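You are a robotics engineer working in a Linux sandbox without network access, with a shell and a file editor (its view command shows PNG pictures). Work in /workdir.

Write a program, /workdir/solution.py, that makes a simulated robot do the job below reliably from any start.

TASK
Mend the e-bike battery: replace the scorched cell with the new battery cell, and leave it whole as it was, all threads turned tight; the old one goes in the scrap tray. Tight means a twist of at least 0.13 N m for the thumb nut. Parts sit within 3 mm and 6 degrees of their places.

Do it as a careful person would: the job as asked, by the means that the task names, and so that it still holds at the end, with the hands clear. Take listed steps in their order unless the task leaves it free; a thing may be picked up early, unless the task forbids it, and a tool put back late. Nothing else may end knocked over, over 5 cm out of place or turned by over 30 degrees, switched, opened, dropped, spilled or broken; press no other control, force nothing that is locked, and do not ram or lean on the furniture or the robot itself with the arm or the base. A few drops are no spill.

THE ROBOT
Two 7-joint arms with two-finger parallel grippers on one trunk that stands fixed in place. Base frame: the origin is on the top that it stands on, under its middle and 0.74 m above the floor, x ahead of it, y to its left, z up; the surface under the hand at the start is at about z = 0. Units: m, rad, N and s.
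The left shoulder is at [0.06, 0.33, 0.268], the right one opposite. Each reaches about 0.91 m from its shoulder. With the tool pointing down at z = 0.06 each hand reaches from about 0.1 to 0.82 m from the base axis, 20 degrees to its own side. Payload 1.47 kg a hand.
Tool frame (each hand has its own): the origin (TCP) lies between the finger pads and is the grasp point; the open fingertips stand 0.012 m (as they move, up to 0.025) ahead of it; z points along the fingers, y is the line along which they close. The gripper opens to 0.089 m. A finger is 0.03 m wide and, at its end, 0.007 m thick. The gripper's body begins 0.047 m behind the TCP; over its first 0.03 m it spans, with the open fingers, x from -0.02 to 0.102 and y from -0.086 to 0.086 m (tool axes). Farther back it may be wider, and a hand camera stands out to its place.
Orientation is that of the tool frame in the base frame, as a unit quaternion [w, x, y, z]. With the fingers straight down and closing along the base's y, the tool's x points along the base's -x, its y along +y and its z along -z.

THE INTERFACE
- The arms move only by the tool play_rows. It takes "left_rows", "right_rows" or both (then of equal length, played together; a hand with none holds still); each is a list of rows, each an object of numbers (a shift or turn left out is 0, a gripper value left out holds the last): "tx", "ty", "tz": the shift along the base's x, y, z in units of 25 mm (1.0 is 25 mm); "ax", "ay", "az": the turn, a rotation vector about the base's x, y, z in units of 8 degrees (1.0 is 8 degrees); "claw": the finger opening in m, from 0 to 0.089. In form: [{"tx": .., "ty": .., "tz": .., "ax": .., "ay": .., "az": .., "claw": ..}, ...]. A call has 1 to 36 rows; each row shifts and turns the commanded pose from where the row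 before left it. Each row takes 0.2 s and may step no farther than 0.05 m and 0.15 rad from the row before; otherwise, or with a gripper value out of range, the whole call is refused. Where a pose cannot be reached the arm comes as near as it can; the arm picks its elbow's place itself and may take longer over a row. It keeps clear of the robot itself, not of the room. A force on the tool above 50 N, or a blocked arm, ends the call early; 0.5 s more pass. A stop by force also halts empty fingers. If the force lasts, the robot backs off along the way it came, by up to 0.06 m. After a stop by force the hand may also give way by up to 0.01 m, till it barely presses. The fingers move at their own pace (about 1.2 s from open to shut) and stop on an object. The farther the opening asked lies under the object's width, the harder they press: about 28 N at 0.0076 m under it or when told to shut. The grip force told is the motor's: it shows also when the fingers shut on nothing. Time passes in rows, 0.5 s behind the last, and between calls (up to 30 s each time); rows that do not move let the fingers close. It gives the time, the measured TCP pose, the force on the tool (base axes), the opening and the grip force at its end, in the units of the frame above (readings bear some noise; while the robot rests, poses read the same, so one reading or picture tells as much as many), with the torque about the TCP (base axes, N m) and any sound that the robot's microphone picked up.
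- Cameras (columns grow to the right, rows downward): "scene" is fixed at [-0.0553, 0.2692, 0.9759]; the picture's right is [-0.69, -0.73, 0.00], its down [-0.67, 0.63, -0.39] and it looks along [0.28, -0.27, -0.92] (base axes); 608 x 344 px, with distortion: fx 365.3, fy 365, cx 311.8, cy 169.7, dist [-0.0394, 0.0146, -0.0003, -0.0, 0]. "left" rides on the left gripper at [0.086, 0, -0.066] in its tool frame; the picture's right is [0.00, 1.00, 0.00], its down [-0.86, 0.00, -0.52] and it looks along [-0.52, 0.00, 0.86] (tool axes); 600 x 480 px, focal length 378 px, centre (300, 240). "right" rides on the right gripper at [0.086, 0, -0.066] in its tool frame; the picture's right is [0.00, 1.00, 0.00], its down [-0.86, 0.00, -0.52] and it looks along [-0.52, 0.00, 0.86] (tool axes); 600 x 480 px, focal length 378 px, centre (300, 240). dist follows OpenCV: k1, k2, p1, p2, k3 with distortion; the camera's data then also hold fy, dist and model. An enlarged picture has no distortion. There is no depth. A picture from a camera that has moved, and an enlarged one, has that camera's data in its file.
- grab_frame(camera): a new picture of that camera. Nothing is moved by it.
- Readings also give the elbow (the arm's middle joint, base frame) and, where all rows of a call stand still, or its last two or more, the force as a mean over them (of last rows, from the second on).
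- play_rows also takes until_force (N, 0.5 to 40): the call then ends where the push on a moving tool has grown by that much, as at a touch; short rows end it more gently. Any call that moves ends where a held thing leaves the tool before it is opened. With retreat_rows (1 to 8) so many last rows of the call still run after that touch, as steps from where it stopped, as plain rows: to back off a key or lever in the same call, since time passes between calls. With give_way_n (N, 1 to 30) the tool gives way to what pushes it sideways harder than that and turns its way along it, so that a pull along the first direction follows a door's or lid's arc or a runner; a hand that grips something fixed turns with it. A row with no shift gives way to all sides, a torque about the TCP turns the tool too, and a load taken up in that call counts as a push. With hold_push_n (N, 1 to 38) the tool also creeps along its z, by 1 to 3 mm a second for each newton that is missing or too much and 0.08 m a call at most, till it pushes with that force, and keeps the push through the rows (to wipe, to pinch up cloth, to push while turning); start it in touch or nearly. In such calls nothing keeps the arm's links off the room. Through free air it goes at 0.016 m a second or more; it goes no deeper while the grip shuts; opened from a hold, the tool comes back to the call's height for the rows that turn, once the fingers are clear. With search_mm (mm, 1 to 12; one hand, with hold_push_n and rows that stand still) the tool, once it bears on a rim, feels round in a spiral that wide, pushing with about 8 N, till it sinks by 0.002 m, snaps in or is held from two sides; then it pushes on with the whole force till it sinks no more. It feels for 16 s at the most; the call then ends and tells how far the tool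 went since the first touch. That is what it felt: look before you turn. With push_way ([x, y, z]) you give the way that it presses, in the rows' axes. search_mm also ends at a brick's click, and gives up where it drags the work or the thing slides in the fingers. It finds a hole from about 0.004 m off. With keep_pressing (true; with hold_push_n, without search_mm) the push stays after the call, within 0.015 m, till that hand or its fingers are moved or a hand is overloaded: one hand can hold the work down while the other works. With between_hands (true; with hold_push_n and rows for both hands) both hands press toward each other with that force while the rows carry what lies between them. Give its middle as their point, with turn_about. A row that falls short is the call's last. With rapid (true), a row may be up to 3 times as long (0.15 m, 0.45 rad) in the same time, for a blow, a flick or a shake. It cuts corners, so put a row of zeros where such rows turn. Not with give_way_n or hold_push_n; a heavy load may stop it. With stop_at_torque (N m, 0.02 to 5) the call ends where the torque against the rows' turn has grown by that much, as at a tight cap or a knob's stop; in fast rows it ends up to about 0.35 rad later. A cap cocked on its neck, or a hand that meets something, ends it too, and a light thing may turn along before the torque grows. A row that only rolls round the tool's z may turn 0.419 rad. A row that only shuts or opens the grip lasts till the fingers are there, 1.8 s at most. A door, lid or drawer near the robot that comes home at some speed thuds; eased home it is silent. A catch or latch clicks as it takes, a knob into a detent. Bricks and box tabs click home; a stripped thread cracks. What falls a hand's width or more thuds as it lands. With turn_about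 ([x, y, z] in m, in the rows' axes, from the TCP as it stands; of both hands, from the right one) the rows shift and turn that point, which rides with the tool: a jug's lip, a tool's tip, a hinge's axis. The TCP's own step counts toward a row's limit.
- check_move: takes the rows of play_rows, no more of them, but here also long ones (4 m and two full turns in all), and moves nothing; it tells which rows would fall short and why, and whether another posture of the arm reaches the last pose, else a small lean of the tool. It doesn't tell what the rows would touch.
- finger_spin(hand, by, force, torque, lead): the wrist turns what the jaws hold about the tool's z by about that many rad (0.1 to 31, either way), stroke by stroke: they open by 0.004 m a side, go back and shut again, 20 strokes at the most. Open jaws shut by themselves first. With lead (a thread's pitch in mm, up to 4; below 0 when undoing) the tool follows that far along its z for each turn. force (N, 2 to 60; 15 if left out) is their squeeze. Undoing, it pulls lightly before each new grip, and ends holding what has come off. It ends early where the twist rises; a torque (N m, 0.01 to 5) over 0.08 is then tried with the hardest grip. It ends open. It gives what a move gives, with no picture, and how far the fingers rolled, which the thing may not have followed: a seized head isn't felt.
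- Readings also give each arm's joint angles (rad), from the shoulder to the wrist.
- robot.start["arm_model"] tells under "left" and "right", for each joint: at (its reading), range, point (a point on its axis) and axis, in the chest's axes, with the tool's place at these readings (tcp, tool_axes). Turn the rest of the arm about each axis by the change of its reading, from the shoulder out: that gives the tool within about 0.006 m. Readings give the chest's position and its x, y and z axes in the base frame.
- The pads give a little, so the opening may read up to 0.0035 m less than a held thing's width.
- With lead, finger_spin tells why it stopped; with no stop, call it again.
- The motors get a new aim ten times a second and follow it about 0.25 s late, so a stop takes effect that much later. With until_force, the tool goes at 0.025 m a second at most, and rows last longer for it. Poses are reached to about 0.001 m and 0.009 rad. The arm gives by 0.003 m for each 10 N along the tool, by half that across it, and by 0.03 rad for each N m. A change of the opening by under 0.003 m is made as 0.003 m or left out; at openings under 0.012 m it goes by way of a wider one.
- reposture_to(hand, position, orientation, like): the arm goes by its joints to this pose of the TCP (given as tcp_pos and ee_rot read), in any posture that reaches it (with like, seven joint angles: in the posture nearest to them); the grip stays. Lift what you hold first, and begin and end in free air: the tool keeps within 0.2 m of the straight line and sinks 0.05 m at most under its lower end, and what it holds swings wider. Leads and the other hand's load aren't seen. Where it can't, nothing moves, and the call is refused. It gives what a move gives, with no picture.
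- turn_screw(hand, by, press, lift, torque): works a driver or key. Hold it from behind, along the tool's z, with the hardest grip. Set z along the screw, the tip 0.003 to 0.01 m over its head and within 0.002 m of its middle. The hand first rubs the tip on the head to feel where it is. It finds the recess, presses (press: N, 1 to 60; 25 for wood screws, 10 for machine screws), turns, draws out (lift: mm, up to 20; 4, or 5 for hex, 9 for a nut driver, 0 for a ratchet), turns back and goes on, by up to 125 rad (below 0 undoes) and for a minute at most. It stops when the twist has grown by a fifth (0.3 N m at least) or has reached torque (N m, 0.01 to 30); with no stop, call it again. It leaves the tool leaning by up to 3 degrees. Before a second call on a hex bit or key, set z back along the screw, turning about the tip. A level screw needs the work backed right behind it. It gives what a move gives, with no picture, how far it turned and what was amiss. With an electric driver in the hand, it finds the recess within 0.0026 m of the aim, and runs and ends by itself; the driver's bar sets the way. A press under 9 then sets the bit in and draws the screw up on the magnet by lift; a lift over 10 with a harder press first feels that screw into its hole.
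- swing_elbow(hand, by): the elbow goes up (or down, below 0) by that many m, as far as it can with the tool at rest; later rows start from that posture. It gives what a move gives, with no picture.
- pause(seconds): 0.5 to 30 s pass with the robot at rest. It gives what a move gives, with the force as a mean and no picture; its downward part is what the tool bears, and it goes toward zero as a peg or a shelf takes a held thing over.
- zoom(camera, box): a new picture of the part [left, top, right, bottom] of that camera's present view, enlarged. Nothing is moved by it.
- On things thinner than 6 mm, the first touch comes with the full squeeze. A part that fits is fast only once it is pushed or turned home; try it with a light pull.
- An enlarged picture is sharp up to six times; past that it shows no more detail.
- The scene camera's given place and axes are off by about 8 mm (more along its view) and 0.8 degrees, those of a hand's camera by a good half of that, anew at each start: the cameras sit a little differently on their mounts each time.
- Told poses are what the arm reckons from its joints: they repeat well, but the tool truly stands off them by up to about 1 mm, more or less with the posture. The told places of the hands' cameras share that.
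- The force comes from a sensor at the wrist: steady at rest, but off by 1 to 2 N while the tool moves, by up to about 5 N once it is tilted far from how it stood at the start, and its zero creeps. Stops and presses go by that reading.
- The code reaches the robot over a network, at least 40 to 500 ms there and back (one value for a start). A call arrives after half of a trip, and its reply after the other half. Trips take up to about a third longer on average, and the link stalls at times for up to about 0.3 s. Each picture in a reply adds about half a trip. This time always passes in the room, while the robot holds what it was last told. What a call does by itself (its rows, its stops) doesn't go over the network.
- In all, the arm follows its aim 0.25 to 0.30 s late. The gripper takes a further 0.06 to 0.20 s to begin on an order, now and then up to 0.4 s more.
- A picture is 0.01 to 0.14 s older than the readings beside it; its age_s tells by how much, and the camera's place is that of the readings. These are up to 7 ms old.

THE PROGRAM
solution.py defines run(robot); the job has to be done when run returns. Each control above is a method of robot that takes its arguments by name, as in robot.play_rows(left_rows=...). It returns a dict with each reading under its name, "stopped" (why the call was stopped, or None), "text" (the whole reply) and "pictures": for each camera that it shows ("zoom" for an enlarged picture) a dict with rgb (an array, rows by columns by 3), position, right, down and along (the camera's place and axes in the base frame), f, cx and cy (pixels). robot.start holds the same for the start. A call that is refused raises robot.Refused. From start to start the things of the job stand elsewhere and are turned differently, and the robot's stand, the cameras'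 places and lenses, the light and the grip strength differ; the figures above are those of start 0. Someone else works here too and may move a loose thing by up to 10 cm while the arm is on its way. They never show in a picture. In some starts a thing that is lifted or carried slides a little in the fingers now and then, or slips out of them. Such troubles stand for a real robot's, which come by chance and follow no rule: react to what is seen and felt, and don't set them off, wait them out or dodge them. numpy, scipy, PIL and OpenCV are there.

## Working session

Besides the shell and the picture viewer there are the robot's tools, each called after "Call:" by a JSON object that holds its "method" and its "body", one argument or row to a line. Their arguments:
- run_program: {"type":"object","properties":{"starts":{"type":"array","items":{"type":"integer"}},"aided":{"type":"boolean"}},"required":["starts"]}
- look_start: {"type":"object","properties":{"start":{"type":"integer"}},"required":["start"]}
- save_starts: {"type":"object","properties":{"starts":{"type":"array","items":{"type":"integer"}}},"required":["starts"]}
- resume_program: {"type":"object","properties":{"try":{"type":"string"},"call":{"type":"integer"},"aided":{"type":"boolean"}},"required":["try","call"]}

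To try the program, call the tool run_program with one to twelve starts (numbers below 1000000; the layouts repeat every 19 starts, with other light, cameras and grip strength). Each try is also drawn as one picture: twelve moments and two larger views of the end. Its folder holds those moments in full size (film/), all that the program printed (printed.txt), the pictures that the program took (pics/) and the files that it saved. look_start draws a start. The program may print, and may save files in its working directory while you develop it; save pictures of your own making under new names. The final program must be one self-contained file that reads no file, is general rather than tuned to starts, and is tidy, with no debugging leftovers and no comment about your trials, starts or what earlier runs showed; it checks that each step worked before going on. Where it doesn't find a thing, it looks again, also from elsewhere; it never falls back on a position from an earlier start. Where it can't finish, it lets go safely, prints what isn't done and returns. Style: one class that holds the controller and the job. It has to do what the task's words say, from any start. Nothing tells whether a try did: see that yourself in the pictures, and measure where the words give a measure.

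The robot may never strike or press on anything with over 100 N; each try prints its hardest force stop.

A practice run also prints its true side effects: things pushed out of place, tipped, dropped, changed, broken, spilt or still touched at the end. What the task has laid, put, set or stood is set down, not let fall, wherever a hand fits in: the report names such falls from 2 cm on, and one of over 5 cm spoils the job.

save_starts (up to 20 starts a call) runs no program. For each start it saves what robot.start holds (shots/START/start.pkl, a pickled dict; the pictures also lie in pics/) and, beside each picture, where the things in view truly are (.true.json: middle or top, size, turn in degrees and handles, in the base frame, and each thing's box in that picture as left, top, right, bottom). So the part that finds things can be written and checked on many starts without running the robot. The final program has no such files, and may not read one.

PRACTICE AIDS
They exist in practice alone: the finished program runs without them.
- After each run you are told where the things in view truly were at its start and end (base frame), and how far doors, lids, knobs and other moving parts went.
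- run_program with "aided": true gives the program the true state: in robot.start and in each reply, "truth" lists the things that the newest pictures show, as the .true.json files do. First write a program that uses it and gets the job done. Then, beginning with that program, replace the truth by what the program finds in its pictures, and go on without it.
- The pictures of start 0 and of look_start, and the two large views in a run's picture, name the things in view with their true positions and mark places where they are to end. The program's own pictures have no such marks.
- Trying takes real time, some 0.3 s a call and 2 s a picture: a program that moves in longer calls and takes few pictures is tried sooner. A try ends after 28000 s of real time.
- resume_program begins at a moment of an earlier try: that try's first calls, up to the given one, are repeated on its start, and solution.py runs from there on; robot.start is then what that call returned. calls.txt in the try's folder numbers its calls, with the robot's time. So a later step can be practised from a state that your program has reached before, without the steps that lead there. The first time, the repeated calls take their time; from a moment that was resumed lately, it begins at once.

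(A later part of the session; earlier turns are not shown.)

```bash
cd /workdir && cat src/e_handle.py
```

```text
    # ---- Handling ----

    @staticmethod
    def must(outcome, trouble):
        if outcome is None or outcome is False:
            raise RuntimeError(trouble)
        return outcome

    def upright_grips(self, name, tilts=(0,), asides=(0,), higher=0.0, place=None):
        """Grips on a thing that stands; aside draws the pads off its middle, to keep them from what is behind it.

        A loose round thing is gripped twice, crosswise, where there is room; that centres it.
        """
        thing, place = THINGS[name], self.places[name] if place is None else place
        any_side = 'nut' in name or 'cell' in name and not self.seated(name)
        yaws = self.radial_yaw(place) + np.array(sorted(range(-165, 180, 15), key=abs)) if any_side else (
            place[3] + np.array([0, 180]))
        for aside, tilt in itertools.product(asides, tilts):
            for twist, yaw in itertools.product((90, -90, 0) if any_side and not tilt and not aside else (0,), yaws):
                facing = pose(place, yaw, place[4] * np.cos(np.radians(yaw - place[3])))
                offset = np.array([aside if tilt > 0 else -aside, 0, thing['rise'] + higher])
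                point = pose(placed(offset, facing), yaw, tilt)
                grip = backed(point, thing['behind']) if thing['rise'] else raised(
                    point, finger_depth(0, tilt) - finger_depth(0, 0) + thing['behind'])
                yield [shifted(grip, yaw=-twist / 2), shifted(grip, yaw=twist / 2)] if twist else [grip]

    @staticmethod
    def lying_grips(place, ways, points):
        """Grips on a lying cell at points in its own frame, with the fingers just clear of the table."""
        place = pose(place, place[3] + 180 * (place[4] > 0), -90)
        for (turn, tilt), point in itertools.product(ways, points):
            height = place[2] - 0.0055 + finger_depth(CELL['size'][2 if turn % 180 else 1], tilt)
            yield [pose((*placed(np.array(point), place)[:2], height), place[3] + turn, tilt)]

    def grip_works(self, name, choices):
        """Ways to take a thing: a viewpoint, a nearer one, the grips, the lift and the way out."""
        for grips in choices:
            first, last = grips[0], grips[-1]
            if any(apart(first, old) < 0.01 and np.abs(wrap((first - old)[3:])).sum() < 20 for old in self.spent):
                continue
            leaning = last[4] and not self.seated(name)
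            lift = raised(last, 0.008 if leaning else 0.022)
            out = backed(lift, 0.05 if leaning else 0.01 * (THINGS[name]['size'][2] > 0.05))
            if THINGS[name]['round']:
                yield [backed(first, 0.08), backed(first, 0.04), *grips, lift, out]
                continue
            for up, ahead in ((0.11, 0.11), (0.16, 0.05), (0.2, 0)):
                yield [shifted(raised(first, up), ahead * axes(first)[:, 0]), raised(first, 0.11), *grips, lift, out]

    def same_place(self, name, place):
        known, thing = self.places[name], THINGS[name]
        turned = abs(wrap(place[3] - known[3])) > (2.5 if not thing['round'] else 6 if abs(known[4]) > 45 else 180)
        shift = np.abs((place - known)[:3] @ axes(known))
        return not turned and (shift < np.multiply(thing['size'], 0.04) + 0.005).all()

    def sight(self, name, grips):
        """Come up to a thing for one of the grips, looking twice on the way. Gives the work, aimed anew."""
        steady = False
        for _ in range(5):
            before = self.places[name]
            ignore = self.parts_on_battery() if self.seated(name) else (name, 'tray')[:1 + self.in_tray(before)]
            work = self.approach(self.grip_works(name, grips()), ignore)
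            if work is None or 'cell' in name and self.seated(name):
                return work
            viewpoint = self.aim
            if not steady:
                self.find(name)
            change = self.places[name] - before
            self.must(bool(abs(change[4]) < 45), f'the {name} does not lie as it did')
            change[3:] *= [bool(before[4]) or not THINGS[name]['round'], 0]
            work = [tool + change for tool in work]
            moved, left = not self.same_place(name, before), apart(self.aim, viewpoint) > 0.01
            steady = left and not moved
            if moved or left or not self.reachable(work[1:]):
                continue
            self.move(work[1])
            place, share = self.fit(name, [self.look()], self.places[name])
            if share > 0.3 and self.same_place(name, place):
                return work
        raise RuntimeError(f'the {name} does not stay in sight')

    def squeeze(self, name):
        """Shut the fingers on a thing, and give way to it if it is fixed. Tells whether it is a nut on its rim."""
        size = THINGS[name]['size']
        widths = size[1:] if abs(self.places[name][4]) > 45 or 'nut' in name else size[1]
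        self.move(0.0)
        self.must(bool(np.abs(self.sensed('grip_width') - widths).min() < 0.004), f'the fingers missed the {name}')
        if self.seated(name):
            across = self.aim_axes[:, 1]
            self.move(shifted(self.aim, across * ((self.grab()['tcp'] - self.aim[:3]) @ across)))
        return 'nut' in name and self.sensed('grip_width') < 0.017

    def hold(self, name, opening, on_rim=False):
        """Note how the thing that the fingers are shut on sits in the hand. A twist means a grip by its ends."""
        place = self.places.pop(name)
        turn = wrap(place[3] - self.aim[3])
        twist = 90 * np.sign(turn) if abs(place[4]) > 45 and abs(abs(turn) - 90) < 45 else 0
        flipped = abs(turn) > 90 and not twist
        self.held = dict(name=name, offset=(place[:3] - self.aim[:3]) @ self.aim_axes * [1, 0, 1], twist=twist,
                         tilt=self.aim[4] - (-place[4] if flipped else place[4]), opening=opening,
                         width=float(self.sensed('grip_width')), on_rim=on_rim)
        if flipped and name in self.seats and not THINGS[name]['round']:
            self.seats[name] = shifted(self.seats[name], yaw=180)

    def measure_load(self):
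        """Look how the held thing sits in the hand; it may have slid."""
        name, view, place = self.held['name'], self.look(), self.load_pose()
        if name == 'cover':
            sag = self.sag(view, place) - 0.002
            self.must(bool(abs(sag) < 0.006), 'the cover has slid in the fingers')
            place = raised(place, -max(sag - 0.0015, 0))
        elif name == 'bar':
            place, share = self.fit(name, [view], place, in_hand=True)
            self.must(bool(share > 0.5), f'the {name} sits askew in the hand')
        elif name == 'new cell':
            place = raised(place, -max((self.sunk(view, place) or 0) - 0.001, 0))
        elif 'nut' in name:
            drop = self.must(self.bore_shift(view, place), f'the {name} sits askew in the hand')
            place = raised(place, -drop * (drop > 0.0015))
        self.held.update(offset=(place[:3] - self.aim[:3]) @ self.aim_axes * [1, 0, 1], tilt=self.aim[4] - place[4])

    def pick(self, name, grips, opening):
        """Take a thing and lift it a little. Tells whether the working hand found a way to it."""
        self.get_set(opening)
        work = self.sight(name, grips)
        if work is None:
            return False
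        _, _, first, *second, lift, out = work
        seated = self.seated(name)
        self.spent += [first] * (not seated)
        self.move(backed(first, 0.036))
        self.must(self.move(first, step=0.005, until_force=4), f'the fingers met something on the way to the {name}')
        on_rim = self.squeeze(name)
        for grip in second:
            self.move(opening, grip, turn=20)
            if self.squeeze(name):
                self.move(opening, first, turn=20)
                self.squeeze(name)
                on_rim, lift, out = True, pose(lift, first[3]), pose(out, first[3])
            self.places[name][:2] = self.aim[:2]
        self.hold(name, opening, on_rim)
        if name not in self.seats:
            with contextlib.suppress(RuntimeError):
                self.measure_load()
            self.seats[name] = self.load_pose()
        grip = self.aim
        if not self.move(raised(grip, lift[2] - first[2]), step=0.005, slack=1, until_force=38) or self.lag() > 0.012:
            self.move(grip)
            self.let_go()
            raise RuntimeError(f'the {name} is stuck')
        self.move(self.aim + out - lift, step=0.02)
        self.spent = []
        return True

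    def drag_works(self, name):
        """Ways to press on a flat thing and drag it over bare table to where a grip gets at it, shortest first."""
        thing, place = THINGS[name], self.places[name]
        hull, near, roomy = self.hull(thing['opening']), self.ground((name,), 0), self.ground((name,), 3)
        for step in sorted(box([(-0.14, 0.14), (-0.14, 0.14), (0, 0)], 0.02), key=np.linalg.norm):
            goal = shifted(place, step)
            grips = self.upright_grips(name, asides=thing['asides'], place=goal)
            if (not any(near[self.footprint(name, at, -0.005)].any() for at in self.between(place, goal, 0.02, TURN))
                    and any(self.clear(grip, hull, roomy) for grip in grips)):
                for tilt, turn in itertools.product((0, 20, -20, 35), range(0, 360, 45)):
                    tip = pose((*place[:2], thing['size'][2]), place[3] + turn, tilt)
                    press = backed(shifted(tip, -0.015 * np.sign(tilt) * axes(tip)[:, 0]), fingertip(0))
                    yield [backed(press, 0.08), press, shifted(press, step), backed(shifted(press, step), 0.08)]

    def drag_clear(self, name):
        """Drag a flat thing out of a tight place under the shut fingertips."""
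        if THINGS[name]['size'][2] > 0.02 or self.places[name][2] > THINGS[name]['size'][2]:
            return
        self.get_set(0.0)
        work = self.approach(self.drag_works(name), (name,))
        if work:
            _, press, end, out = work
            self.touch_down(press)
            self.move(pose((*end[:2], self.aim[2]), *end[3:]), step=0.005, slack=1, hold_push_n=5, push_way=[0, 0, -1])
            self.follow()
            self.move(out, WIDE)
            self.places[name] = self.places[name] + end - press
            self.find(name)

    def shift_cover(self, name):
        """Set the cover down elsewhere if it stands close by a thing."""
        def near(place):
            return (self.footprint('cover', place, 0.08) & self.footprint(name, self.places[name])).any()

        if name != 'cover' and near(self.places['cover']):
            self.fetch('cover')
            if not self.put(itertools.islice(itertools.filterfalse(near, self.free_places('cover')), 80)):
                self.put_aside()

    def fetch(self, name, tilt=0.0):
        """Take a thing with whichever hand and grip get at it, the plainest first; if none does, try a remedy."""
        thing = THINGS[name]
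        if abs(self.places[name][4]) > 45:
            styles = [(lambda style=style: self.lying_grips(self.places[name], *style), opening)
                      for *style, opening in LYING_GRIPS]
        else:
            most, asides = (15, (0,)) if self.seated(name) else (thing['lean'], thing['asides'])
            tilts = dict.fromkeys(lean for lean in (tilt, 0, -15, 15, 30, -30, 24, 45, -45) if abs(lean) <= most)
            grips = functools.partial(self.upright_grips, name, tilts, asides)
            higher = 0.01 * ('cell' in name and not self.seated(name))
            styles = [(grips, thing['opening']), (functools.partial(grips, higher), thing['size'][1] + 0.01)]
        remedies = self.peer_at, self.peer_at, self.shift_cover, self.drag_clear, self.find
        for hand, remedy in zip(('right', 'left', 'right', 'right', 'right'), remedies):
            self.work_with(hand)
            if any(self.pick(name, *style) for style in styles):
                return
            remedy(name)
        self.spent = []
        raise RuntimeError(f'there is no way to the {name}')

    def let_go(self):
        """Open the fingers where they are and draw back."""
        name, opening = self.held['name'], self.held['opening']
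        self.places[name], self.held = self.load_pose(), None
        self.places[name][4] = 90 * round(self.places[name][4] / 90) * ('cell' in name)
        self.move(opening)
        self.move(withdrawn(self.aim, 0.08 if THINGS[name]['round'] else 0.11), slack=0.05)

    def hover(self, places, ignore=()):
        """Carry the held thing over the first of the places that the hand gets to. Gives the work, if there is one."""
        goals = (self.tool_for(place) for place in places)
        height = self.headroom() + (0.025 if ignore else 0.005)
        return self.approach(([raised(goal, height), goal, withdrawn(goal, 0.08), goal] for goal in goals),
                             ignore, self.held['opening'])

    def put(self, places, ignore=()):
        """Set the held thing down at the first of the places that the hand gets to. Tells whether there was one."""
        work = self.hover(places, ignore)
        if work is None:
            return False
        if self.touch_down(work[1]) > 0.003:
            self.held['offset'] += self.aim_axes[2] * -np.clip(self.touch_down(work[1], 8), 0, 0.012)
        self.let_go()
        return True

    def put_aside(self):
        """Set the held thing down on the table: upright, or a cell that was taken lying once more on its side."""
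        name, lean = self.held['name'], self.held['tilt']
        ways = [()] if -50 < lean < 95 and not self.held['twist'] else []
        if abs(lean) > 25 and 'cell' in name:
            ways += [(-90 * np.sign(lean), style) for style in LYING_GRIPS[:2]]
        self.must(any(self.put(itertools.islice(self.free_places(name, *way), 80)) for way in ways),
                  f'there is no room for the {name}')
        self.find(name)

    def seat(self, works, slack):
        """Lower the held part into its seat, feeling round for it if it stands higher than slack.

        Gives the work that was used, or None if the hand found no way to the seat.
        """
        name = self.held['name']
        work = self.approach(works, self.parts_on_battery(), self.held['opening'])
        if work is None:
            return None
        self.measure_load()
        goal = self.tool_for(pose(self.seats[name], work[0][3]))
        self.move(pose((*goal[:2], self.aim[2]), *goal[3:]))
        if self.touch_down(goal) > slack and self.touch_down(goal, 6) > slack:
            self.feel_for_hole()
            if self.aim[2] - goal[2] > slack or apart(self.aim, goal) > 0.006:
                self.move(pose((*self.aim[:2], work[0][2]), *self.aim[3:]), step=0.01)
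                self.fallen.add(name)
                raise RuntimeError(f'the {name} does not go into its seat')
        return work

    def press_home(self):
        """Push the held cover down till it snaps in."""
        self.move(raised(self.aim, -0.03), step=0.003, slack=1, until_force=33)
        self.follow()
        self.must('snap' in self.reading['text'] or bool(self.load_pose()[2] < self.seats['cover'][2] + 0.0013),
                  'the cover does not snap in')

    def over_seat(self, yaw=None):
        """The poses of the hand with the held part just clear of the battery, and in its seat."""
        name = self.held['name']
        seat = self.seats[name] if yaw is None else pose(self.seats[name], yaw)
        goal = self.tool_for(seat)
        bottom = (0.078 if 'cell' in name else 0.099) + self.headroom()
        return [raised(goal, bottom - seat[2] + THINGS[name]['size'][2] / 2), goal]

    # ---- The thumb nuts ----

    def stroke_works(self, name, place):
        """Ways to turn a nut: down to it at one end of a range of yaws, round to the other end, and up again.

        The range that it was undone in comes first, as the robot has checked that one with open fingers.
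        """
        ranges = [self.radial_yaw(place) + off + np.array([span, -span]) / 2
                  for span in (180, 120, 90, 60) for off in sorted(range(-135, 136, 15), key=abs)]
        for yaws in (self.strokes.get(name, ranges[0]), *ranges):
            high, low = (pose(raised(place, NUT['behind']), yaw) for yaw in yaws)
            yield [raised(high, 0.03), high, low, raised(low, 0.03)]

    def stroke(self, start, end, **guard):
        """Take a new grip on a nut at one pose and turn it to another. Tells whether the turn ran to its end."""
        self.aim[2] += (self.sensed('tcp_pos')[2] - self.aim[2]) / 3
        self.move(0.028, pose(start, self.aim[3]), start, None, 0.0, *([] if guard else [end]), turn=23)
        self.must(bool(self.sensed('grip_width') > 0.017), 'the fingers missed the nut')
        return not guard or self.move(end, **guard)

    def unscrew(self, name):
        """Turn a nut off its stud and end holding it."""
        self.work_with('right')
        self.get_set(NUT['opening'] + 0.006)
        _, high, low, _ = self.must(self.approach(self.stroke_works(name, self.places[name]), self.parts_on_battery()),
                                    f'there is no way to the {name}')
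        self.strokes[name] = high[3], low[3]
        self.look()
        self.move(NUT['opening'], pose((*self.places[name][:2], self.aim[2]), high[3]))
        self.must(self.move(pose((*self.aim[:2], high[2]), high[3]), step=0.005, until_force=4),
                  f'the fingers met something on the way to the {name}')
        self.squeeze(name)
        self.move(0.03, pose(self.aim, max(high[3] - 90, low[3])), turn=23)
        self.squeeze(name)
        loosened, self.seats[name] = name in self.seats, pose((*self.aim[:2], SEATS[name][1]))
        span, grip = high[3] - low[3], pose((*self.aim[:2], high[2]), low[3])
        rise = THREAD_PITCH * span / 360
        for count in range(int(2 * THREAD_LENGTH / rise)):
            self.stroke(raised(grip, count * rise), shifted(grip, (0, 0, (count + 1) * rise), span))
            if (loosened or count * rise > 0.85 * THREAD_LENGTH) and self.comes_off():
                self.places[name] = raised(self.aim, -NUT['behind'])
                self.hold(name, NUT['opening'])
                self.move(raised(self.aim, 0.02), step=0.005)
                return
        raise RuntimeError(f'the {name} does not come off')

    def comes_off(self):
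        """Pull lightly at the gripped nut and tell whether it follows."""
        start, height, force = self.aim.copy(), self.sensed('tcp_pos')[2], self.sensed('force')[2]
        self.move(raised(start, 0.004), None, None, slack=0.01)
        if self.sensed('tcp_pos')[2] - height > 0.0025 and self.sensed('force')[2] - force > -2.5:
            return True
        self.move(start)
        return False

    def tip_over(self, name):
        """Set the held nut down with the hand leaning back, so that it falls over."""
        lean = TIPPED - self.held['tilt']
        height = finger_depth(0, TIPPED) + 0.002 - self.tool_for(pose((0, 0, 0), 0, lean))[2]
        places = (pose((*place[:2], height), place[3] + off, lean)
                  for place in itertools.islice(self.free_places(name), 200) for off in (0, 15, -15))
        self.must(self.put(places), f'there is no room to turn the {name} over')
        self.places[name][2] = NUT['size'][2] / 2
        self.find(name)

    def turn_over(self, name):
        """Take the held nut anew with the hand leaning forward and tip it onto its rim, then onto its other face."""
        self.put_aside()
        self.must(self.pick(name, lambda: self.upright_grips(name, (-33, -25)), NUT['opening']),
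                  f'there is no room to turn the {name} over')
        self.tip_over(name)
        yaw = self.aim[3]
        if self.pick(name, lambda: [[pose(raised(self.places[name], NUT['behind']), yaw)]], NUT['opening']):
            self.tip_over(name)

    def screw_on(self, name):
        """Set the held nut on its stud, run it down and turn it tight. Tells whether it was done.

        A nut that is upside down finds no thread and drops over the stud; it is lifted off and turned over.
        """
        if self.held['on_rim'] or self.bore_shift(self.look(), self.load_pose()) is None:
            self.tip_over(name)
            return False
        work = self.seat(self.stroke_works(name, self.seats[name]), THREAD_LENGTH + 0.0025)
        if work is None:
            return False
        height = self.load_pose()[2] + NUT['behind'] - 0.0008
        if self.load_pose()[2] < self.seats[name][2] + 0.002:
            self.move(raised(self.aim, 0.025), step=0.005)
            self.turn_over(name)
            return False
        self.places[name], self.held = self.seats[name], None
        self.run_down(name, *work[1:3], height)
        return True

    def run_down(self, name, high, low, height):
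        span, seated = high[3] - low[3], high[2]
        fall, torques = THREAD_PITCH * span / 360, [0.24, 0.24, 0.21, 0.18]
        for _ in range(int(2 * THREAD_LENGTH / fall)):
            start, end = raised(high, height - seated), raised(low, max(height - fall - seated, 0))
            height = end[2]
            if self.stroke(start, end, turn=23, stop_at_torque=0.1):
                continue
            if not self.stroke(pose(end, high[3]), pose(end, high[3] - 60), turn=1.7, stop_at_torque=torques[0]):
                self.move(NUT['opening'], high, raised(high, 0.03), turn=15)
                return
            torques = torques[1:] or torques
        raise RuntimeError(f'the {name} does not get tight')
```

```bash
cd /workdir && cat src/f_job.py
```

```text
    # ---- The job ----

    def take_off(self, name):
        """Take the cover, a nut or the bar off the battery and set it down on the table."""
        if name not in self.places:
            self.places[name] = self.on_axis(*SEATS[name])
        if self.seated(name) or self.on_battery(self.places[name], 0.03) or self.in_tray(self.places[name]):
            if 'nut' in name and self.seated(name):
                self.unscrew(name)
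            else:
                self.fetch(name)
            self.put_aside()

    def open_cover(self):
        self.take_off('cover')
        self.set_battery(self.seats['cover'])
        self.places.update({name: self.on_axis(*SEATS[name]) for name in ('bar', 'first nut', 'second nut')})

    def grip_suits(self):
        """Whether the held thing can go to its place as it is gripped."""
        name, tool = self.held['name'], self.tool_for(np.zeros(5))
        limits = {'cover': (5, 0.01), 'bar': (30, 0.1), 'old cell': (180, 0.1), 'new cell': (20, 0.004)}
        lean, aside = limits.get(name, (5, 0.002))
        return abs(tool[4]) < lean and np.hypot(*tool[:2]) < aside and not self.held['twist']

    def bring(self, name, deliver, tilt=0.0):
        """Take a thing and deliver it. Till the grip suits that, set it down on the table and take it anew."""
        for _ in range(4):
            self.fetch(name, tilt)
            if self.grip_suits() and deliver():
                return
            if self.held:
                self.put_aside()
        raise RuntimeError(f'the {name} cannot be brought to its place')

    def find_old_cell(self):
        first, second = self.seats['first nut'], self.seats['second nut']
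        self.set_battery(pose((first + second) / 2, bearing(first - second)))
        share = self.inspect_row()[1]
        green, brown = share('green', 0.036, 0.054), share('brown', 0.036, 0.054)
        self.site = np.argmax(brown - green)
        self.must(bool(green[self.site] < 0.4), 'no cell looks scorched')
        self.must(bool(share('red', 0.066, 0.073)[self.site] > 0.4), 'the new cell would have to go in upside down')
        self.places['old cell'] = self.on_axis(CELL_SITES[self.site], CELL_HEIGHT)

    def scrap_old_cell(self):
        self.find_tray()
        fell, self.fallen = 'old cell' in self.fallen, self.fallen - {'old cell'}
        if fell or not self.in_tray(self.places['old cell']):
            spare = apart(self.places['tray'], self.posts['right']) + 0.02 - 0.235
            tilt = 0 if spare > 0 else np.degrees(np.arcsin(max(spare / WRIST, -0.5))) - 3
            self.bring('old cell', self.set_in_tray, tilt)
            self.find_tray()
            self.find('old cell')
            self.must(bool(self.in_tray(self.places['old cell'])), 'the old cell is not in the tray')

    def find_tray(self):
        self.work_with('right')
        self.move(WIDE)
        tray = self.places['tray']
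        away = (tray[:2] - self.posts['right']) / apart(tray, self.posts['right'])
        self.approach([pose((*(tray[:2] + out * away), up), self.radial_yaw(tray) + off)]
                      for up, out, off in itertools.product((0.2, 0.3), (0, 0.04, 0.08, 0.12), (0, 45, -45)))
        self.find('tray')

    def set_in_tray(self):
        """Carry the held cell over the tray, see that the tray is still there, and set the cell down in it."""
        if self.hover(self.tray_places(), ('tray',)) is None:
            return False
        place, share = self.spot('tray', [self.look()], self.places['tray'], 0.14)
        if share > 0.58 and apart(place, self.places['tray']) > 0.012:
            self.places['tray'] = place
        return self.put(self.tray_places(), ('tray',))

    def tray_places(self):
        """Places in the tray for the held cell: upright, or about level if it was taken lying."""
        tray, lean, (width, _, length) = self.places['tray'], self.held['tilt'], CELL['size']
        if abs(lean) > 58:
            return [pose((*tray[:2], TRAY_FLOOR + (width + length * np.sin(np.radians(abs(dip)))) / 2),
                         tray[3] + turn, dip - 90 * np.sign(lean))
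                    for dip in (0, -15, 15) for turn in (0, 180, 20, -20, 160, -160)]
        away = (tray[:2] - self.posts['right']) / apart(tray, self.posts['right'])
        return [pose((*(tray[:2] + out * away), TRAY_FLOOR + length / 2), self.radial_yaw(tray) + off)
                for out in (0, 0.012, 0.022) for off in sorted(range(-180, 180, 30), key=abs)]

    def fit_new_cell(self):
        name = 'new cell'
        self.seats[name] = self.seats['old cell']
        if not self.seated(name) or self.places[name][2] > CELL_HEIGHT + 0.007:
            self.bring(name, lambda: self.seat((self.over_seat(self.battery[3] + flip) for flip in (0, 180)), 0.008))
            self.let_go()
        self.find(name)
        self.must(bool(self.seated(name) and self.places[name][2] < CELL_HEIGHT + 0.007),
                  'the new cell is not in its seat')

    def put_on(self, name):
        if 'nut' in name:
            if self.seated(name):
                self.take_off(name)
            self.bring(name, lambda: self.screw_on(name))
            return
        self.bring(name, lambda: self.seat([self.over_seat()], 0.0045 if name == 'cover' else 0.003))
        if name == 'cover':
            self.press_home()
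        self.let_go()

    def recover(self):
        """After a setback: set down what is held, or open the fingers and draw back. Look for what was lost."""
        if self.held:
            self.put_aside()
        else:
            self.move(min(max(0.04, float(self.sensed('grip_width')) + 0.01), WIDE), slack=0.1)
            self.move(backed(self.aim, np.clip(0.16 - self.aim[2], 0, 0.08)), slack=0.1)
            if not self.lost:
                self.stand_ready()
        while self.lost:
            self.find(self.lost[-1])
            self.lost.pop()

    def give_up(self):
        """Let go safely: at a free place or, failing that, on whatever is under the hand."""
        if self.held and self.attempt(self.put_aside, 1) and self.held:
            self.move(raised(self.aim, -self.aim[2]), step=0.005, slack=1, until_force=5)
            self.let_go()
        self.stand_ready()

    def attempt(self, step, tries=8):
        """Do a step, recovering from setbacks. Gives the last trouble if it does not work."""
        last = None
        for _ in range(tries):
            try:
                if last:
                    self.recover()
                step()
                return None
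            except (RuntimeError, ArithmeticError, LookupError, ValueError) as trouble:
                last = trouble
        return last

    def run(self):
        steps = [('look the table over', self.survey), ('take the cover off', self.open_cover),
                 *((f'take the {name} off', lambda name=name: self.take_off(name))
                   for name in ('first nut', 'second nut', 'bar')),
                 ('find the scorched cell', self.find_old_cell),
                 ('put the scorched cell in the scrap tray', self.scrap_old_cell),
                 ('fit the new cell', self.fit_new_cell),
                 *((f'put the {name} back on', lambda name=name: self.put_on(name))
                   for name in ('bar', 'second nut', 'first nut', 'cover'))]
        for done, (title, step) in enumerate(steps):
            trouble = self.attempt(step)
            if trouble:
                self.attempt(self.give_up, 2)
                print(f'Stopped because {trouble}. Not done:', '; '.join(title for title, _ in steps[done:]))
                return
        self.attempt(self.stand_ready, 2)
        print('The battery is mended.')


def run(robot):
    BatteryMender(robot).run()
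```

```bash
cd /workdir && cat src/d_plan.py; cat src/z_dev.py
```

```text
    # ---- Finding things ----

    def on_battery(self, place, margin=0.0):
        along, across = (place[:2] - self.battery[:2]) @ axes(self.battery)[:2, :2]
        return abs(along) < 0.16 + margin and abs(across) < 0.028 + margin

    def in_tray(self, place):
        tray = self.places.get('tray')
        return tray is not None and (np.abs((place - tray)[:3] @ axes(tray))[:2] < [0.05, 0.038]).all()

    def seated(self, name):
        """Whether a part is in its own place on the battery, or nearly."""
        if name not in self.seats:
            return name != 'new cell'
        place, seat = self.places[name], self.seats[name]
        return apart(place, seat) < 0.008 and abs(place[2] - seat[2]) < 0.02 and abs(place[4]) < 10

    def rests(self, name, near, anywhere):
        """The ways a thing may lie around a place: a pose, a test of where that can be, and whether it is aloft."""
        (length, width, height), lying = THINGS[name]['size'], abs(near[4]) > 45
        twins = [place for other, place in self.places.items() if other != name and THINGS[other] is THINGS[name]]
        tops = self.tops([name, *(other for other in THINGS if THINGS[other]['round'])])
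        tops[tops == THINGS['tray']['size'][2]] = TRAY_FLOOR
        if name in self.fallen:
            tops[(tops == 0) & (self.heights == BLOCK_TOP)] = BLOCK_TOP

        def lies_at(level, place):
            under = tops[self.footprint(name, place, -0.003)]
            borne = (under == level).any() and (length > 0.2 or (under <= level).mean() > 0.8)
            return borne and (level or not self.on_battery(place)) and all(apart(place, twin) > 0.012 for twin in twins)

        if name in SEATS and name not in self.seats:
            seat = pose((*near[:2], SEATS[name][1]), near[3])
            yield seat, lambda place: self.battery is None or self.on_battery(place), False
            return
        if name in SEATS and (anywhere or self.on_battery(near)):
            seat = shifted(self.on_axis(*SEATS[name]), yaw=180 * round((near[3] - self.battery[3]) / 180))
            yield seat, lambda place: apart(place, seat) < 0.02 + length / 4, False
        if name in self.places and name not in self.lost and near[2] > (width if lying else height) / 2 + 0.003:
            yield pose(near, near[3], near[4] * lying), lambda place: apart(place, near) < 0.02 + length / 2, True
        for level in np.unique(tops if anywhere else [0, *{TRAY_FLOOR, BLOCK_TOP} & {tops[map_cells(near[:2])]}]):
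            if 'cell' not in name or level < 0.03:
                yield pose((*near[:2], level + height / 2), near[3]), functools.partial(lies_at, level), level > 0
            if 'cell' in name:
                yield pose((*near[:2], level + width / 2), near[3], -90), functools.partial(lies_at, level), level > 0

    def settled(self, name, place):
        """The pose in which a long thing comes to rest on what stands under it."""
        body, tops = block(THINGS[name]['size'], 0.008), self.tops([name])
        leaning = (pose(place, place[3], tilt) for tilt in sorted(range(-40, 41), key=abs))
        return min((raised(at, self.floor(at, body, tops) - at[2]) for at in leaning), key=lambda at: at[2])

    def in_sight(self, name, place, views):
        """Whether nothing that is known to stand on the table hides a place from all of the views."""
        ground = self.ground((name, 'old cell'), 0)
        rays = (np.linspace(raised(place, THINGS[name]['size'][2] / 2)[:3], view['origin'], 80) for view in views)
        return any((ground[map_cells(ray[:, :2])] < np.maximum(ray[:, 2], 0.035)).all() for ray in rays)

    def spot(self, name, views, near, radius):
        """The likeliest pose of a thing within a radius of a place, and how well the views bear it out."""
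        boxy, best = not THINGS[name]['round'], (None, 0)

        def fit(start, aloft):
            if boxy and aloft:
                start = self.settled(name, self.fit(name, views, start, aloft=True)[0])
            at, share = self.fit(name, views, start, whole=True)
            return at, share - 0.08 * aloft

        for rest, possible, aloft in self.rests(name, near, anywhere=radius > 0.2 and name in self.seats):
            fits = [fit(start, aloft) for start in (*self.candidates(name, views, rest, radius), rest)
                    if possible(start) and (name not in self.places or self.in_sight(name, start, views))]
            for at, _ in fits[:3] if boxy and len(views) < 3 else ():
                along = [shifted(at, by * THINGS[name]['size'][0] * axes(at)[:, 0]) for by in np.arange(-20, 21) / 60]
                fits.append(fit(self.likeliest(name, views, along), aloft))
            best = max([best, *fits], key=lambda found: found[1])
            if best[1] > 0.85:
                return best
        if boxy and name in self.fallen and best[1]:
            at, share = self.fit(name, views, best[0], aloft=True, whole=True)
            if share > best[1] + 0.15:
                return at, share - 0.15
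        return best

    def lookout(self, x, y, tilt):
        return pose((x, y, SAFE_HEIGHT), bearing([x, y] - self.posts[self.hand]) - 180, tilt)

    def sightings(self, name):
        """Search for a thing: from where the hand is, then from the lookouts of both hands."""
        near, views, first = self.places.get(name, pose((0.3, 0.05, 0))), [], self.hand
        if 'cell' in name and name in self.seats and self.on_battery(near):
            yield self.cell_in_seat(name)
        if name in self.places:
            yield self.spot(name, [self.look()], near, 0.3 if name in self.lost else 0.14)
        for hand in sorted(LENS_PLACE, key=lambda hand: hand != first):
            self.work_with(hand)
            for lookout in sorted(LOOKOUTS[hand] + MORE_LOOKOUTS[hand], key=lambda spot: apart(near, spot)):
                if self.approach([[self.lookout(*lookout)]]):
                    views.append(self.look())
                    yield self.spot(name, views[-2:], near, 0.3 if name in self.places and len(views) < 4 else 0.8)

    def find(self, name):
        """Update a thing's place from the first sighting that is sure or as expected, or else from the best one."""
        hand, place, best = self.hand, None, 0.4
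        expected = None if name in self.lost else self.places.get(name)
        for at, share in self.sightings(name):
            if share > best:
                place, best = at, share
                if best > 0.58 or expected is not None and apart(at, expected) < 0.008:
                    break
        self.work_with(hand)
        self.places[name] = self.must(place, f'the {name} is nowhere to be seen')
        self.heights[self.footprint(name, place, 0.03) & (self.heights == WALL)] = 0

    def peer_at(self, name):
        """Map more finely a tall thing that hems another in, from above and behind it."""
        place = self.places[name]
        tall = self.grid[(self.heights > 0.15) & (self.grid[..., 0] > 0.25)] - place[:2]
        way = tall[np.linalg.norm(tall, axis=1).argmin()]
        for out in (0.07, 0.1, 0.13, 0.16) if np.linalg.norm(way) < 0.15 else ():
            spot = place[:2] + way + out * way / max(np.linalg.norm(way), MAP_STEP)
            if self.approach([self.lookout(*spot, tilt)] for tilt in (0, 15, 30)):
                self.carve(self.look(), 0)

    def survey(self):
        """Look the table over with both hands, map it and find the battery, the tray and the new cell."""
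        shots = [self.snapshot(hand, self.robot.start['pictures'][hand]) for hand in LENS_PLACE]
        self.work_with('right')
        for hand in ('left', 'right'):
            self.work_with(hand)
            self.move(THINGS['cover']['opening'])
            for lookout in LOOKOUTS[hand]:
                self.move(self.lookout(*lookout), step=0.045, slack=0.1)
                shots.append(self.grab())
            self.calibrate([shot for shot in shots if shot['hand'] == hand])
        views = [self.develop(shot) for shot in shots]
        table = np.zeros(MAP_SHAPE, np.uint8)
        cv2.fillConvexPoly(table, cv2.convexHull(cv2.findNonZero((self.heights == 0).astype(np.uint8))), 1)
        self.heights[(table == 0) & ((self.grid[..., 0] > 0.56) | (np.abs(self.grid[..., 1]) > 0.57))] = WALL
        for post in ([0, 0], *self.posts.values()):
            around = np.linalg.norm(self.grid - post, axis=2) < 0.13
            self.heights[around] = np.minimum(self.heights[around], 0.03)
        for name in ('cover', 'tray', 'new cell'):
            place, share = self.spot(name, views, pose((0.3, 0.05, 0), -90), 0.8)
            if share > 0.3:
                self.places[name] = place
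            else:
                self.find(name)
            self.heights[self.footprint(name, self.places[name], 0.02)] = 0
            if name == 'cover':
                self.set_battery(self.places[name])

    def set_battery(self, middle):
        self.battery = pose((*middle[:2], 0), middle[3])
        self.places.update({name: self.on_axis(*seat) for name, seat in FIXTURES.items()})

    def on_axis(self, along, height):
        return pose(placed(np.array([along, 0, height]), self.battery), self.battery[3])

    def inspect_row(self):
        """Look at the open row from the side. Gives the view and how much of a colour each cell shows at a height."""
        self.work_with('right')
        views = [self.on_axis(0, 0.19) + pose(side * out * axes(self.battery)[:, 1], -90 * side)
                 for out in (0.05, 0.01) for side in (1, -1)]
        self.must(self.approach([view] for view in views), 'the cells cannot be looked at')
        view = self.look()
        side = np.sign((view['origin'] - self.battery[:3]) @ axes(self.battery)[:, 1])

        def share(colour, low, high):
            patch = box([(-0.003, 0.003), (side * 0.0102, side * 0.0102), (low, high)], 0.001)
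            points = placed(patch + CELL_SITES[:, None, None] * [1, 0, 0], self.battery)
            return self.sample(self.mask(view, colour), self.project(view, points)).mean(axis=1)

        return view, share

    def cell_in_seat(self, name):
        """A sighting of a cell at the scorched one's site; its red end tells how deep it sits."""
        seat = pose((*self.seats[name][:2], CELL_HEIGHT), self.battery[3])
        view, share = self.inspect_row()
        sunk = self.sunk(view, seat)
        if sunk is None or share(THINGS[name]['colour'], 0.04, 0.054)[self.site] < 0.4:
            return None, 0
        return raised(seat, -sunk), 1

    # ---- Keeping clear ----

    def footprint(self, name, place, margin=0.0):
        corners = placed(block(np.add(THINGS[name]['size'], 2 * margin)), place)
        cells = ((corners[:, :2] - MAP_CORNER) / MAP_STEP).round().astype(np.int32)[:, ::-1]
        return cv2.fillConvexPoly(np.zeros(MAP_SHAPE, np.uint8), cv2.convexHull(np.ascontiguousarray(cells)), 1) > 0

    def tops(self, ignore=()):
        """How high the known things reach, as a map."""
        tops = [placed(block(THINGS[name]['size']), place)[:, 2].max().round(4) * self.footprint(name, place)
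                for name, place in self.places.items() if name not in ignore]
        return np.max([np.zeros(MAP_SHAPE), *tops], axis=0)

    def ground(self, ignore=(), margin=2):
        """How high whatever stands on the table reaches, with a margin of some map cells all round."""
        heights = np.maximum(self.heights, self.tops(ignore))
        for post in self.posts.values():
            heights = np.maximum(heights, 0.065 * (np.linalg.norm(self.grid - post, axis=2) < 0.07))
        for post in ([0, 0], *self.posts.values()):
            heights[np.linalg.norm(self.grid - post, axis=2) < POST + 0.01 * margin] = CLUTTER_TOP
        return ndimage.maximum_filter(heights, 2 * margin + 1)

    def parts_on_battery(self):
        return tuple(name for name, place in self.places.items() if self.on_battery(place))

    def hull(self, width):
        """Points of the hand and of what it holds, in the tool frame."""
        points = [filled(sum(hand_boxes(width), []))]
        if self.held:
            thing = THINGS[self.held['name']]
            load = block(np.add(thing['size'], 0 if thing['round'] else [0.01, 0.01, 0]), 0.012)
            points.append((placed(load, self.load_pose()) - self.aim[:3]) @ tool_axes(self.aim))
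        return np.concatenate(points)

    @staticmethod
    def floor(tool, hull, ground):
        """How low the TCP can go at a pose."""
        points = hull @ tool_axes(tool).T
        return (ground[map_cells(points[:, :2] + tool[:2])] - points[:, 2]).max()

    def within_reach(self, tool, spare=0.0):
        """A rough test of whether the wrist is neither too near to the shoulder nor too far, nor fully wound."""
        wrist = backed(tool, WRIST)[:3] - [*self.posts[self.hand], SHOULDER]
        return (np.hypot(*wrist[:2]) > 0.2 + spare and np.linalg.norm(wrist) < 0.73 - spare
                and abs(wrap(tool[3] - self.radial_yaw(tool))) < 178 - 600 * spare)

    def clear(self, path, hull, ground):
        """Whether the hand stays in the arm's reach and above the ground along a path.

        Where it leans far back toward the shoulder, the end of the forearm may hang low and counts too.
        """
        def parts(tool):
            low = tool[4] > 40 and abs(wrap(tool[3] - self.radial_yaw(tool))) < 80
            return np.r_[hull, box(FOREARM_END, 0.025)] if low else hull

        return all(self.within_reach(tool) and self.floor(tool, parts(tool), ground) < tool[2] + 0.001
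                   for tool in reversed(self.along(path, 0.015, 8)))

    def travel_costs(self, hull, ground, tilt):
        """For each yaw and each node of a coarse map, the cost of getting there by a short, low way within reach.

        A load is kept from the foot of tall things, where the hand could not pick it up if it fell.
        """
        nodes, rim = self.grid[::NODE, ::NODE], 70
        nook = ramp(distances(ground < 0.12)[::NODE, ::NODE], 0.11, 0.04) * bool(self.held)
        padded, tolls = np.pad(ground, rim, 'edge'), []
        for yaw in YAWS:
            tool = pose((0, 0, 0), yaw, tilt)
            points = hull @ tool_axes(tool).T
            points = points[np.argsort(points[:, 2])]
            cells = (points[:, :2] / MAP_STEP / 2).round().astype(int) * 2 + rim
            cells, lowest = np.unique(cells, axis=0, return_index=True)
            floor = np.zeros(nodes.shape[:2], np.float32)
            for (i, j), z in zip(cells, points[lowest, 2]):
                np.maximum(floor, padded[i:i + MAP_SHAPE[0]:NODE, j:j + MAP_SHAPE[1]:NODE] - z, out=floor)
            climb = (np.maximum(floor + points[0, 2] - (0 if self.held else 0.1), 0) / 0.05) ** 2
            wrists = nodes + backed(tool, WRIST)[:2]
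            x, y = np.moveaxis(wrists - self.posts[self.hand], -1, 0)
            cramped = np.min([np.linalg.norm(wrists - post, axis=2) for post in self.posts.values()], axis=0) < 0.23
< truncated lines 263-300 >
...     beside = np.logical_and.accumulate(beside) | np.logical_and.accumulate(beside[::-1])[::-1]
        low = np.array([self.floor(tool, hull, np.where(ground < 0.12, ground, 0)) for tool in tools])
        needs = ndimage.maximum_filter1d(np.where(beside, np.maximum(tight, low), roomy) + self.headroom(), 5)
        if not self.held:
            needs = np.maximum(needs, np.linspace(start[2], goal[2], len(needs)))
            needs = needs.clip(TRAVEL_HEIGHT if apart(start, goal) > 0.02 else 0)
        needs[[0, -1]] = np.maximum(needs[[0, -1]], [start[2], goal[2]])
        tools[:, 2] = np.minimum(np.maximum.accumulate(needs), np.maximum.accumulate(needs[::-1])[::-1])
        if self.held:
            tools[:, 2] = np.minimum(tools[:, 2], ndimage.grey_closing(needs, 11, mode='nearest'))
        return [*tools[::2], goal]

    def routes(self, goal, hull, ground, costs):
        """Ways from the hand to a goal. The straight one comes first, unless it climbs or a load could roll off."""
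        straight = self.lifted([self.aim, goal], hull, ground)
        rolls = self.held and THINGS[self.held['name']]['round'] and apart(self.aim, goal) > 0.06
        plain = not rolls and max(tool[2] for tool in straight) < max(straight[0][2], straight[-2][2]) + 0.03
        if plain:
            yield straight
        yield self.lifted(self.cheapest_way(goal, costs((self.aim[4] + goal[4]) // 10 * 5)), hull, ground)
        if not plain:
            yield straight

    def reachable(self, path, throughout=True):
        """The robot's own word on a path or its end: True, False, or None if that is beyond the arm altogether."""
        rows = next(rows for rows in (self.rows(path, 0.05 * k, 20 * k) for k in range(1, 20)) if len(rows) <= 36)
        text = self.call('check_move', **{self.hand + '_rows': rows})['text']
        if 'no clear posture' in text:
            return None
        return ('fall short' if throughout else f' {len(rows)} (row') not in text

    def clear_works(self, works, ignore, opening):
        """Those of the works, lists of poses, along which the hand touches nothing; the tightest come last.

        The things named in ignore are no obstacle to the fingers, which are taken to be at the given opening.
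        """
        hull, body, tight = self.hull(opening), filled(hand_boxes(0)[1]), []
        grounds = [(self.ground(ignore, margin), self.ground((), margin)) for margin in (0, 1)]

        def fits(work, some, whole):
            return self.clear(work, hull, some) and self.clear(work, body, whole) and self.clear(work[:1], hull, whole)

        for work in works:
            work = [shifted(tool, yaw=self.unwound(work[0])[3] - work[0][3]) for tool in work]
            if fits(work, *grounds[1]):
                yield work
            else:
                tight.append(work)
        yield from (work for work in tight if fits(work, *grounds[0]))

    def approach(self, works, ignore=(), opening=None):
        """Go to the start of the first work that is clear and in reach, and give that work.

        On the way, the hand keeps above any place that the tray or the new cell may have been moved to.
        """
        if any(apart(self.aim, post) < 0.2 for post in self.posts.values()):
            self.make_room()
        hull, ground = self.hull(self.sensed('grip_width')), self.ground()
        wary = np.max([ground] + [THINGS[name]['size'][2] * self.footprint(name, self.places[name], 0.1)
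                                  for name in {'tray', 'new cell'} & set(self.places) - set(ignore)], axis=0)
        costs = functools.lru_cache(lambda tilt: self.travel_costs(hull, wary, tilt))
        for work in self.clear_works(works, ignore, opening or self.sensed('grip_width')):
            for way in self.routes(work[0], hull, wary, costs):
                path = way[:-2:len(way) // 16 + 1] + way[-2:] + work[1:]
                verdict = self.reachable(path)
                if verdict is not None and self.ease_elbow(path):
                    verdict = self.reachable(path)
                if verdict:
                    self.move(way[0], None, *way[1:-1], None, way[-1])
                    return work
                if verdict is None:
                    break
        return None

    def make_room(self):
        """If the arm is hemmed in and cannot rise, shift it sideways to where it can."""
        hull, ground = self.hull(self.sensed('grip_width')), self.ground((), 0)
        for step in sorted(box([(-0.06, 0.06), (-0.06, 0.06), (0, 0)], 0.03), key=np.linalg.norm):
            aside = shifted(self.aim, step)
            free = not step.any() or self.clear([self.aim, aside], hull, ground)
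            if free and self.reachable([aside, raised(aside, 0.05)]):
                self.move(aside, slack=0.1)
                return

    def free_places(self, name, tilt=0.0, style=None):
        """Places on the table to set a thing down at, best first: roomy, away from loose things and not far off.

        The hand must be able to take it again from there; a lying cell, with a grip of the given style.
        """
        thing, ground = THINGS[name], self.ground()
        length, width, height = np.ptp(placed(block(thing['size']), pose((0, 0, 0), 0, tilt)), axis=0)
        if 'nut' in name and 'bar' not in self.seats:
            for lane in itertools.islice(self.free_places('bar'), 1):
                ground = np.maximum(ground, 0.01 * self.footprint('bar', lane, 0.02))
        loose = self.tops(self.parts_on_battery()) > 0
        for end in {'new cell', 'tray'} & set(self.places):
            loose[map_cells(np.linspace(self.places[end][:2], self.battery[:2], 50))] = True
        room, leeway, sky = distances(ground == 0), distances(~loose), distances(ground < 0.12)
        merit = ramp(room - width / 2, 0, 0.06) + 0.6 * ramp(leeway, 0, 0.15) + 0.5 * ramp(sky, 0.03, 0.16)
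        merit[room < width / 2 + 0.015] = -np.inf
        spots = self.grid[::2, ::2].reshape(-1, 2)
        handy = {hand: np.abs(np.linalg.norm(spots - post, axis=1) - 0.45) < 0.16 for hand, post in self.posts.items()}
        usable = ((handy['right'] | handy[self.hand]) & (spots[:, 0] > 0.1)
                  & (np.linalg.norm(spots - self.posts['left'], axis=1) > 0.23))
        spots, outlying = spots[usable], ~handy['right'][usable] * (0.5 if tilt else 2.0)
        yaws = self.battery[3] + np.arange(-180, 180, 15)
        spine = np.linspace(-0.5, 0.5, 15)[:, None] * (length - width)
        spines = spine * [[axes(pose((0, 0, 0), yaw))[:2, 0]] for yaw in yaws]
        wrists = spots[:, None] - self.posts[self.hand] + [
            backed(self.tool_for(pose((0, 0, 0), yaw, tilt)), WRIST)[:2] for yaw in yaws]
        wound = np.abs(wrap(yaws - self.held['twist'] - bearing(np.moveaxis(wrists, -1, 0)) + 180))
        askew = wound if thing['round'] else np.abs(yaws - self.battery[3])
        hull, laden = filled(sum(hand_boxes(thing['opening']), [])), self.hull(self.held['opening'])
        way = np.linalg.norm(spots - self.aim[:2], axis=1)
        if thing['round']:
            costs = self.travel_costs(laden, ground, self.aim[4]).min(axis=0)[tuple(np.array(map_cells(spots)) // NODE)]
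            way = np.minimum(costs - costs.min(), 60) * NODE * MAP_STEP
        worth = (merit[map_cells(spots[:, None, None] + spines)].min(axis=2) - 9 * ramp(wound, 110, 170) - askew / 400
                 - 4 * ramp(np.abs(np.linalg.norm(wrists, axis=2) - 0.45), 0.17, 0.24)
                 - (0.75 * (way + np.linalg.norm(spots - self.battery[:2], axis=1)) + outlying)[:, None])
        tried = [self.load_pose()] if tilt else []

        def can_be_taken(grip):
            work = [self.unwound(backed(grip, 0.08)), self.unwound(grip)]
            return (all(self.within_reach(tool, 0.03) for tool in work) and self.clear(work, hull, ground)
                    and (not tilt or self.reachable(work, throughout=False)))

        for index in np.argsort(-worth, axis=None)[:(worth > -5).sum()]:
            place = pose((*spots[index // len(yaws)], height / 2), yaws[index % len(yaws)], tilt)
            grips = self.lying_grips(place, *style[:2]) if tilt else [[raised(place, thing['rise'] + thing['behind'])]]
            if (all(apart(place, other) > 0.04 or abs(wrap(place[3] - other[3])) > 40 for other in tried)
                    and (name != self.held['name'] or self.clear([raised(self.tool_for(place), 0.01)], laden, ground))
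                    and any(can_be_taken(grip) for grip, in grips)):
                tried.append(place)
                yield place



# ======== development only ========
import pickle, sys, time, traceback
np.set_printoptions(precision=4, suppress=True, linewidth=220)


INJECT = 0.0
LIMIT = 750


class Recorder:
    def __init__(self, robot, out):
        self._r, self._o, self.start, self.Refused = robot, out, robot.start, robot.Refused
        pickle.dump(robot.start, out); out.flush()

    def __getattr__(self, name):
        def f(**a):
            try:
                r = getattr(self._r, name)(**a)
            except self._r.Refused as e:
                pickle.dump((name, a, str(e)), self._o); self._o.flush(); raise
            pickle.dump((name, a, dict(r)), self._o); self._o.flush()
            return r
        return f


def short(v):
    if isinstance(v, np.ndarray): return np.array2string(v, precision=4, suppress_small=True, separator=' ', max_line_width=999).replace('  ', ' ')
    if isinstance(v, dict) and 'rgb' in v: return '<view %s>' % v.get('n')
    if isinstance(v, list) and len(v) > 2 and isinstance(v[0], dict): return '<%d views>' % len(v)
    if isinstance(v, (list, tuple)): return '[' + ', '.join(short(x) for x in v[:6]) + (', ..]' if len(v) > 6 else ']')
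    if isinstance(v, (float, np.floating)): return '%.4g' % v
    if callable(v) or hasattr(v, '__next__'): return '~'
    return str(v)[:200]


class Dev(BatteryMender):
    depth, calls, pics, truth = 0, 0, 0, {}

    def __init__(self, robot, log='log.txt'):
        self.log = open(log, 'w'); self.t0 = time.time(); self.drops = 0
        self.dice = np.random.default_rng(int(robot.start['pictures']['scene']['rgb'].sum()) if 'scene' in robot.start.get('pictures', {}) else 0)
        super().__init__(robot)

    def say(self, *a):
        print('%4d %6.1f ' % (self.calls, self.reading['time_s']) + ' ' * self.depth + ' '.join(map(str, a)), file=self.log, flush=True)

    def call(self, control, **a):
        self.calls += 1
        if self.calls > LIMIT: raise MemoryError('too many calls')
        r = super().call(control, **a)
        if control == 'check_move':
            if 'every row' not in r['text']: self.say('check:', r['text'][:230].replace('\n', ' '))
        elif control != 'grab_frame':
            h = self.hand; extra = [l for l in r['text'].split('\n') if l and not l.startswith(('left_', 'right_', 'chest', 'head', 'time_s', 'stops so', 'right joints', 'left joints'))]
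            self.say(control[:4], len(a.get(h + '_rows', ())), {k: v for k, v in a.items() if k not in (h + '_rows', 'hand', 'orientation')} or '', 'aim', short(self.aim), 'at', r[h + '_tcp_pos'], 'w', r[h + '_grip_width'], 'g', r[h + '_grip_force'], 'F', r[h + '_force'], 'J', str(np.round(r[h + '_joint angles'], 1).tolist()).replace(' ', ''), '!! ' + ' | '.join(extra)[:260] if extra else '')
        elif r.get('truth'):
            for t in r['truth']:
                if 'centre' in t and self.truth.get(t['name']) != (t['centre'], t.get('yaw'), t.get('tilt')):
                    self.truth[t['name']] = (t['centre'], t.get('yaw'), t.get('tilt'))
                    if not self.held: self.say('TRUTH', t['name'], *self.truth[t['name']])
        return r

    step, skip = -1, 0

    def dump(self):
        keys = 'heights places seats strokes lost fallen spent battery site lens_error table_tone hand aim aim_axes held calls step'.split()
        with open('states.pkl' if self.log.name == 'log.txt' else '/dev/null', 'ab') as f: pickle.dump({k: getattr(self, k) for k in keys}, f)

    def attempt(self, step, *a):
        if a: return super().attempt(step, *a)
        self.step += 1
        if self.step < self.skip: return None
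        self.dump(); past = []

        def once():
            try: step()
            except RuntimeError as e:
                past.append(str(e))
                if len(past) > 2 and len(set(past[-3:])) == 1 and 'slipped' not in past[-1]: raise TimeoutError(past[-1])
                raise
            except Exception:
                traceback.print_exc(file=self.log); raise
        try: return super().attempt(once)
        except TimeoutError as e: return e

    def move(self, *path, **k):
        if INJECT and self.held and not k and len(path) > 4 and self.dice.random() < INJECT and self.drops < 4:
            self.drops += 1
            rows = self.rows(path, self.pace(), TURN); n = int(self.dice.integers(0, len(rows) - 2))
            self.say('INJECT', self.held['name'], n, 'of', len(rows))
            rows = rows[:n + 2]; rows[n] = dict(rows[n], claw=min(self.held['width'] + 0.01, WIDE))
            for first in range(0, len(rows), 36): self.call('play_rows', **{self.hand + '_rows': rows[first:first + 36]})
            self.call('play_rows', **{self.hand + '_rows': [{'claw': 0.0}]}); self.follow(trail=self.along([self.aim, *(g for g in path if isinstance(g, np.ndarray))], .05, 20)); self.check_load()
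            raise RuntimeError('injected, but still held')
        return super().move(*path, **k)

    def grab(self):
        v = super().grab(); v['n'] = self.calls; return v


def traced(name, brief=False):
    def f(self, *a, **k):
        if name in ('recover', 'seat', 'put_aside'): self.dump()
        if not brief: self.say('>', name, *map(short, a), *('%s=%s' % (x, short(y)) for x, y in k.items()))
        self.depth += 1; t = time.process_time()
        try:
            r = getattr(BatteryMender, name)(self, *a, **k)
        except RuntimeError as e:
            self.depth -= 1; self.say('<', name, 'RAISED', e); raise
        self.depth -= 1
        if brief or r is not None: self.say('<', name, *(map(short, a) if brief else ()), '=', short(r), '(%.1fs)' % (time.process_time() - t) if time.process_time() - t > 0.5 else '')
        return r
    setattr(Dev, name, f)


for _n in 'survey find pick put seat unscrew screw_on take_off put_on scrap_old_cell fit_new_cell work_with recover let_go approach inspect_row measure_load fetch find_old_cell cell_in_seat put_aside tip_over turn_over give_up drag_clear shift_cover'.split():
    if hasattr(BatteryMender, _n): traced(_n)
for _n in 'fit spot touch_down comes_off sunk sag'.split():
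    traced(_n, True)


def run(robot):
    m = Dev(Recorder(robot, open('rec.pkl', 'wb')))
    try:
        m.run()
    except Exception:
        traceback.print_exc(file=m.log); print('CRASH', traceback.format_exc()[-100:])
    m.say('END real %.0f s' % (time.time() - m.t0), 'lens', short(m.lens_error['right'])); m.log.flush()
```

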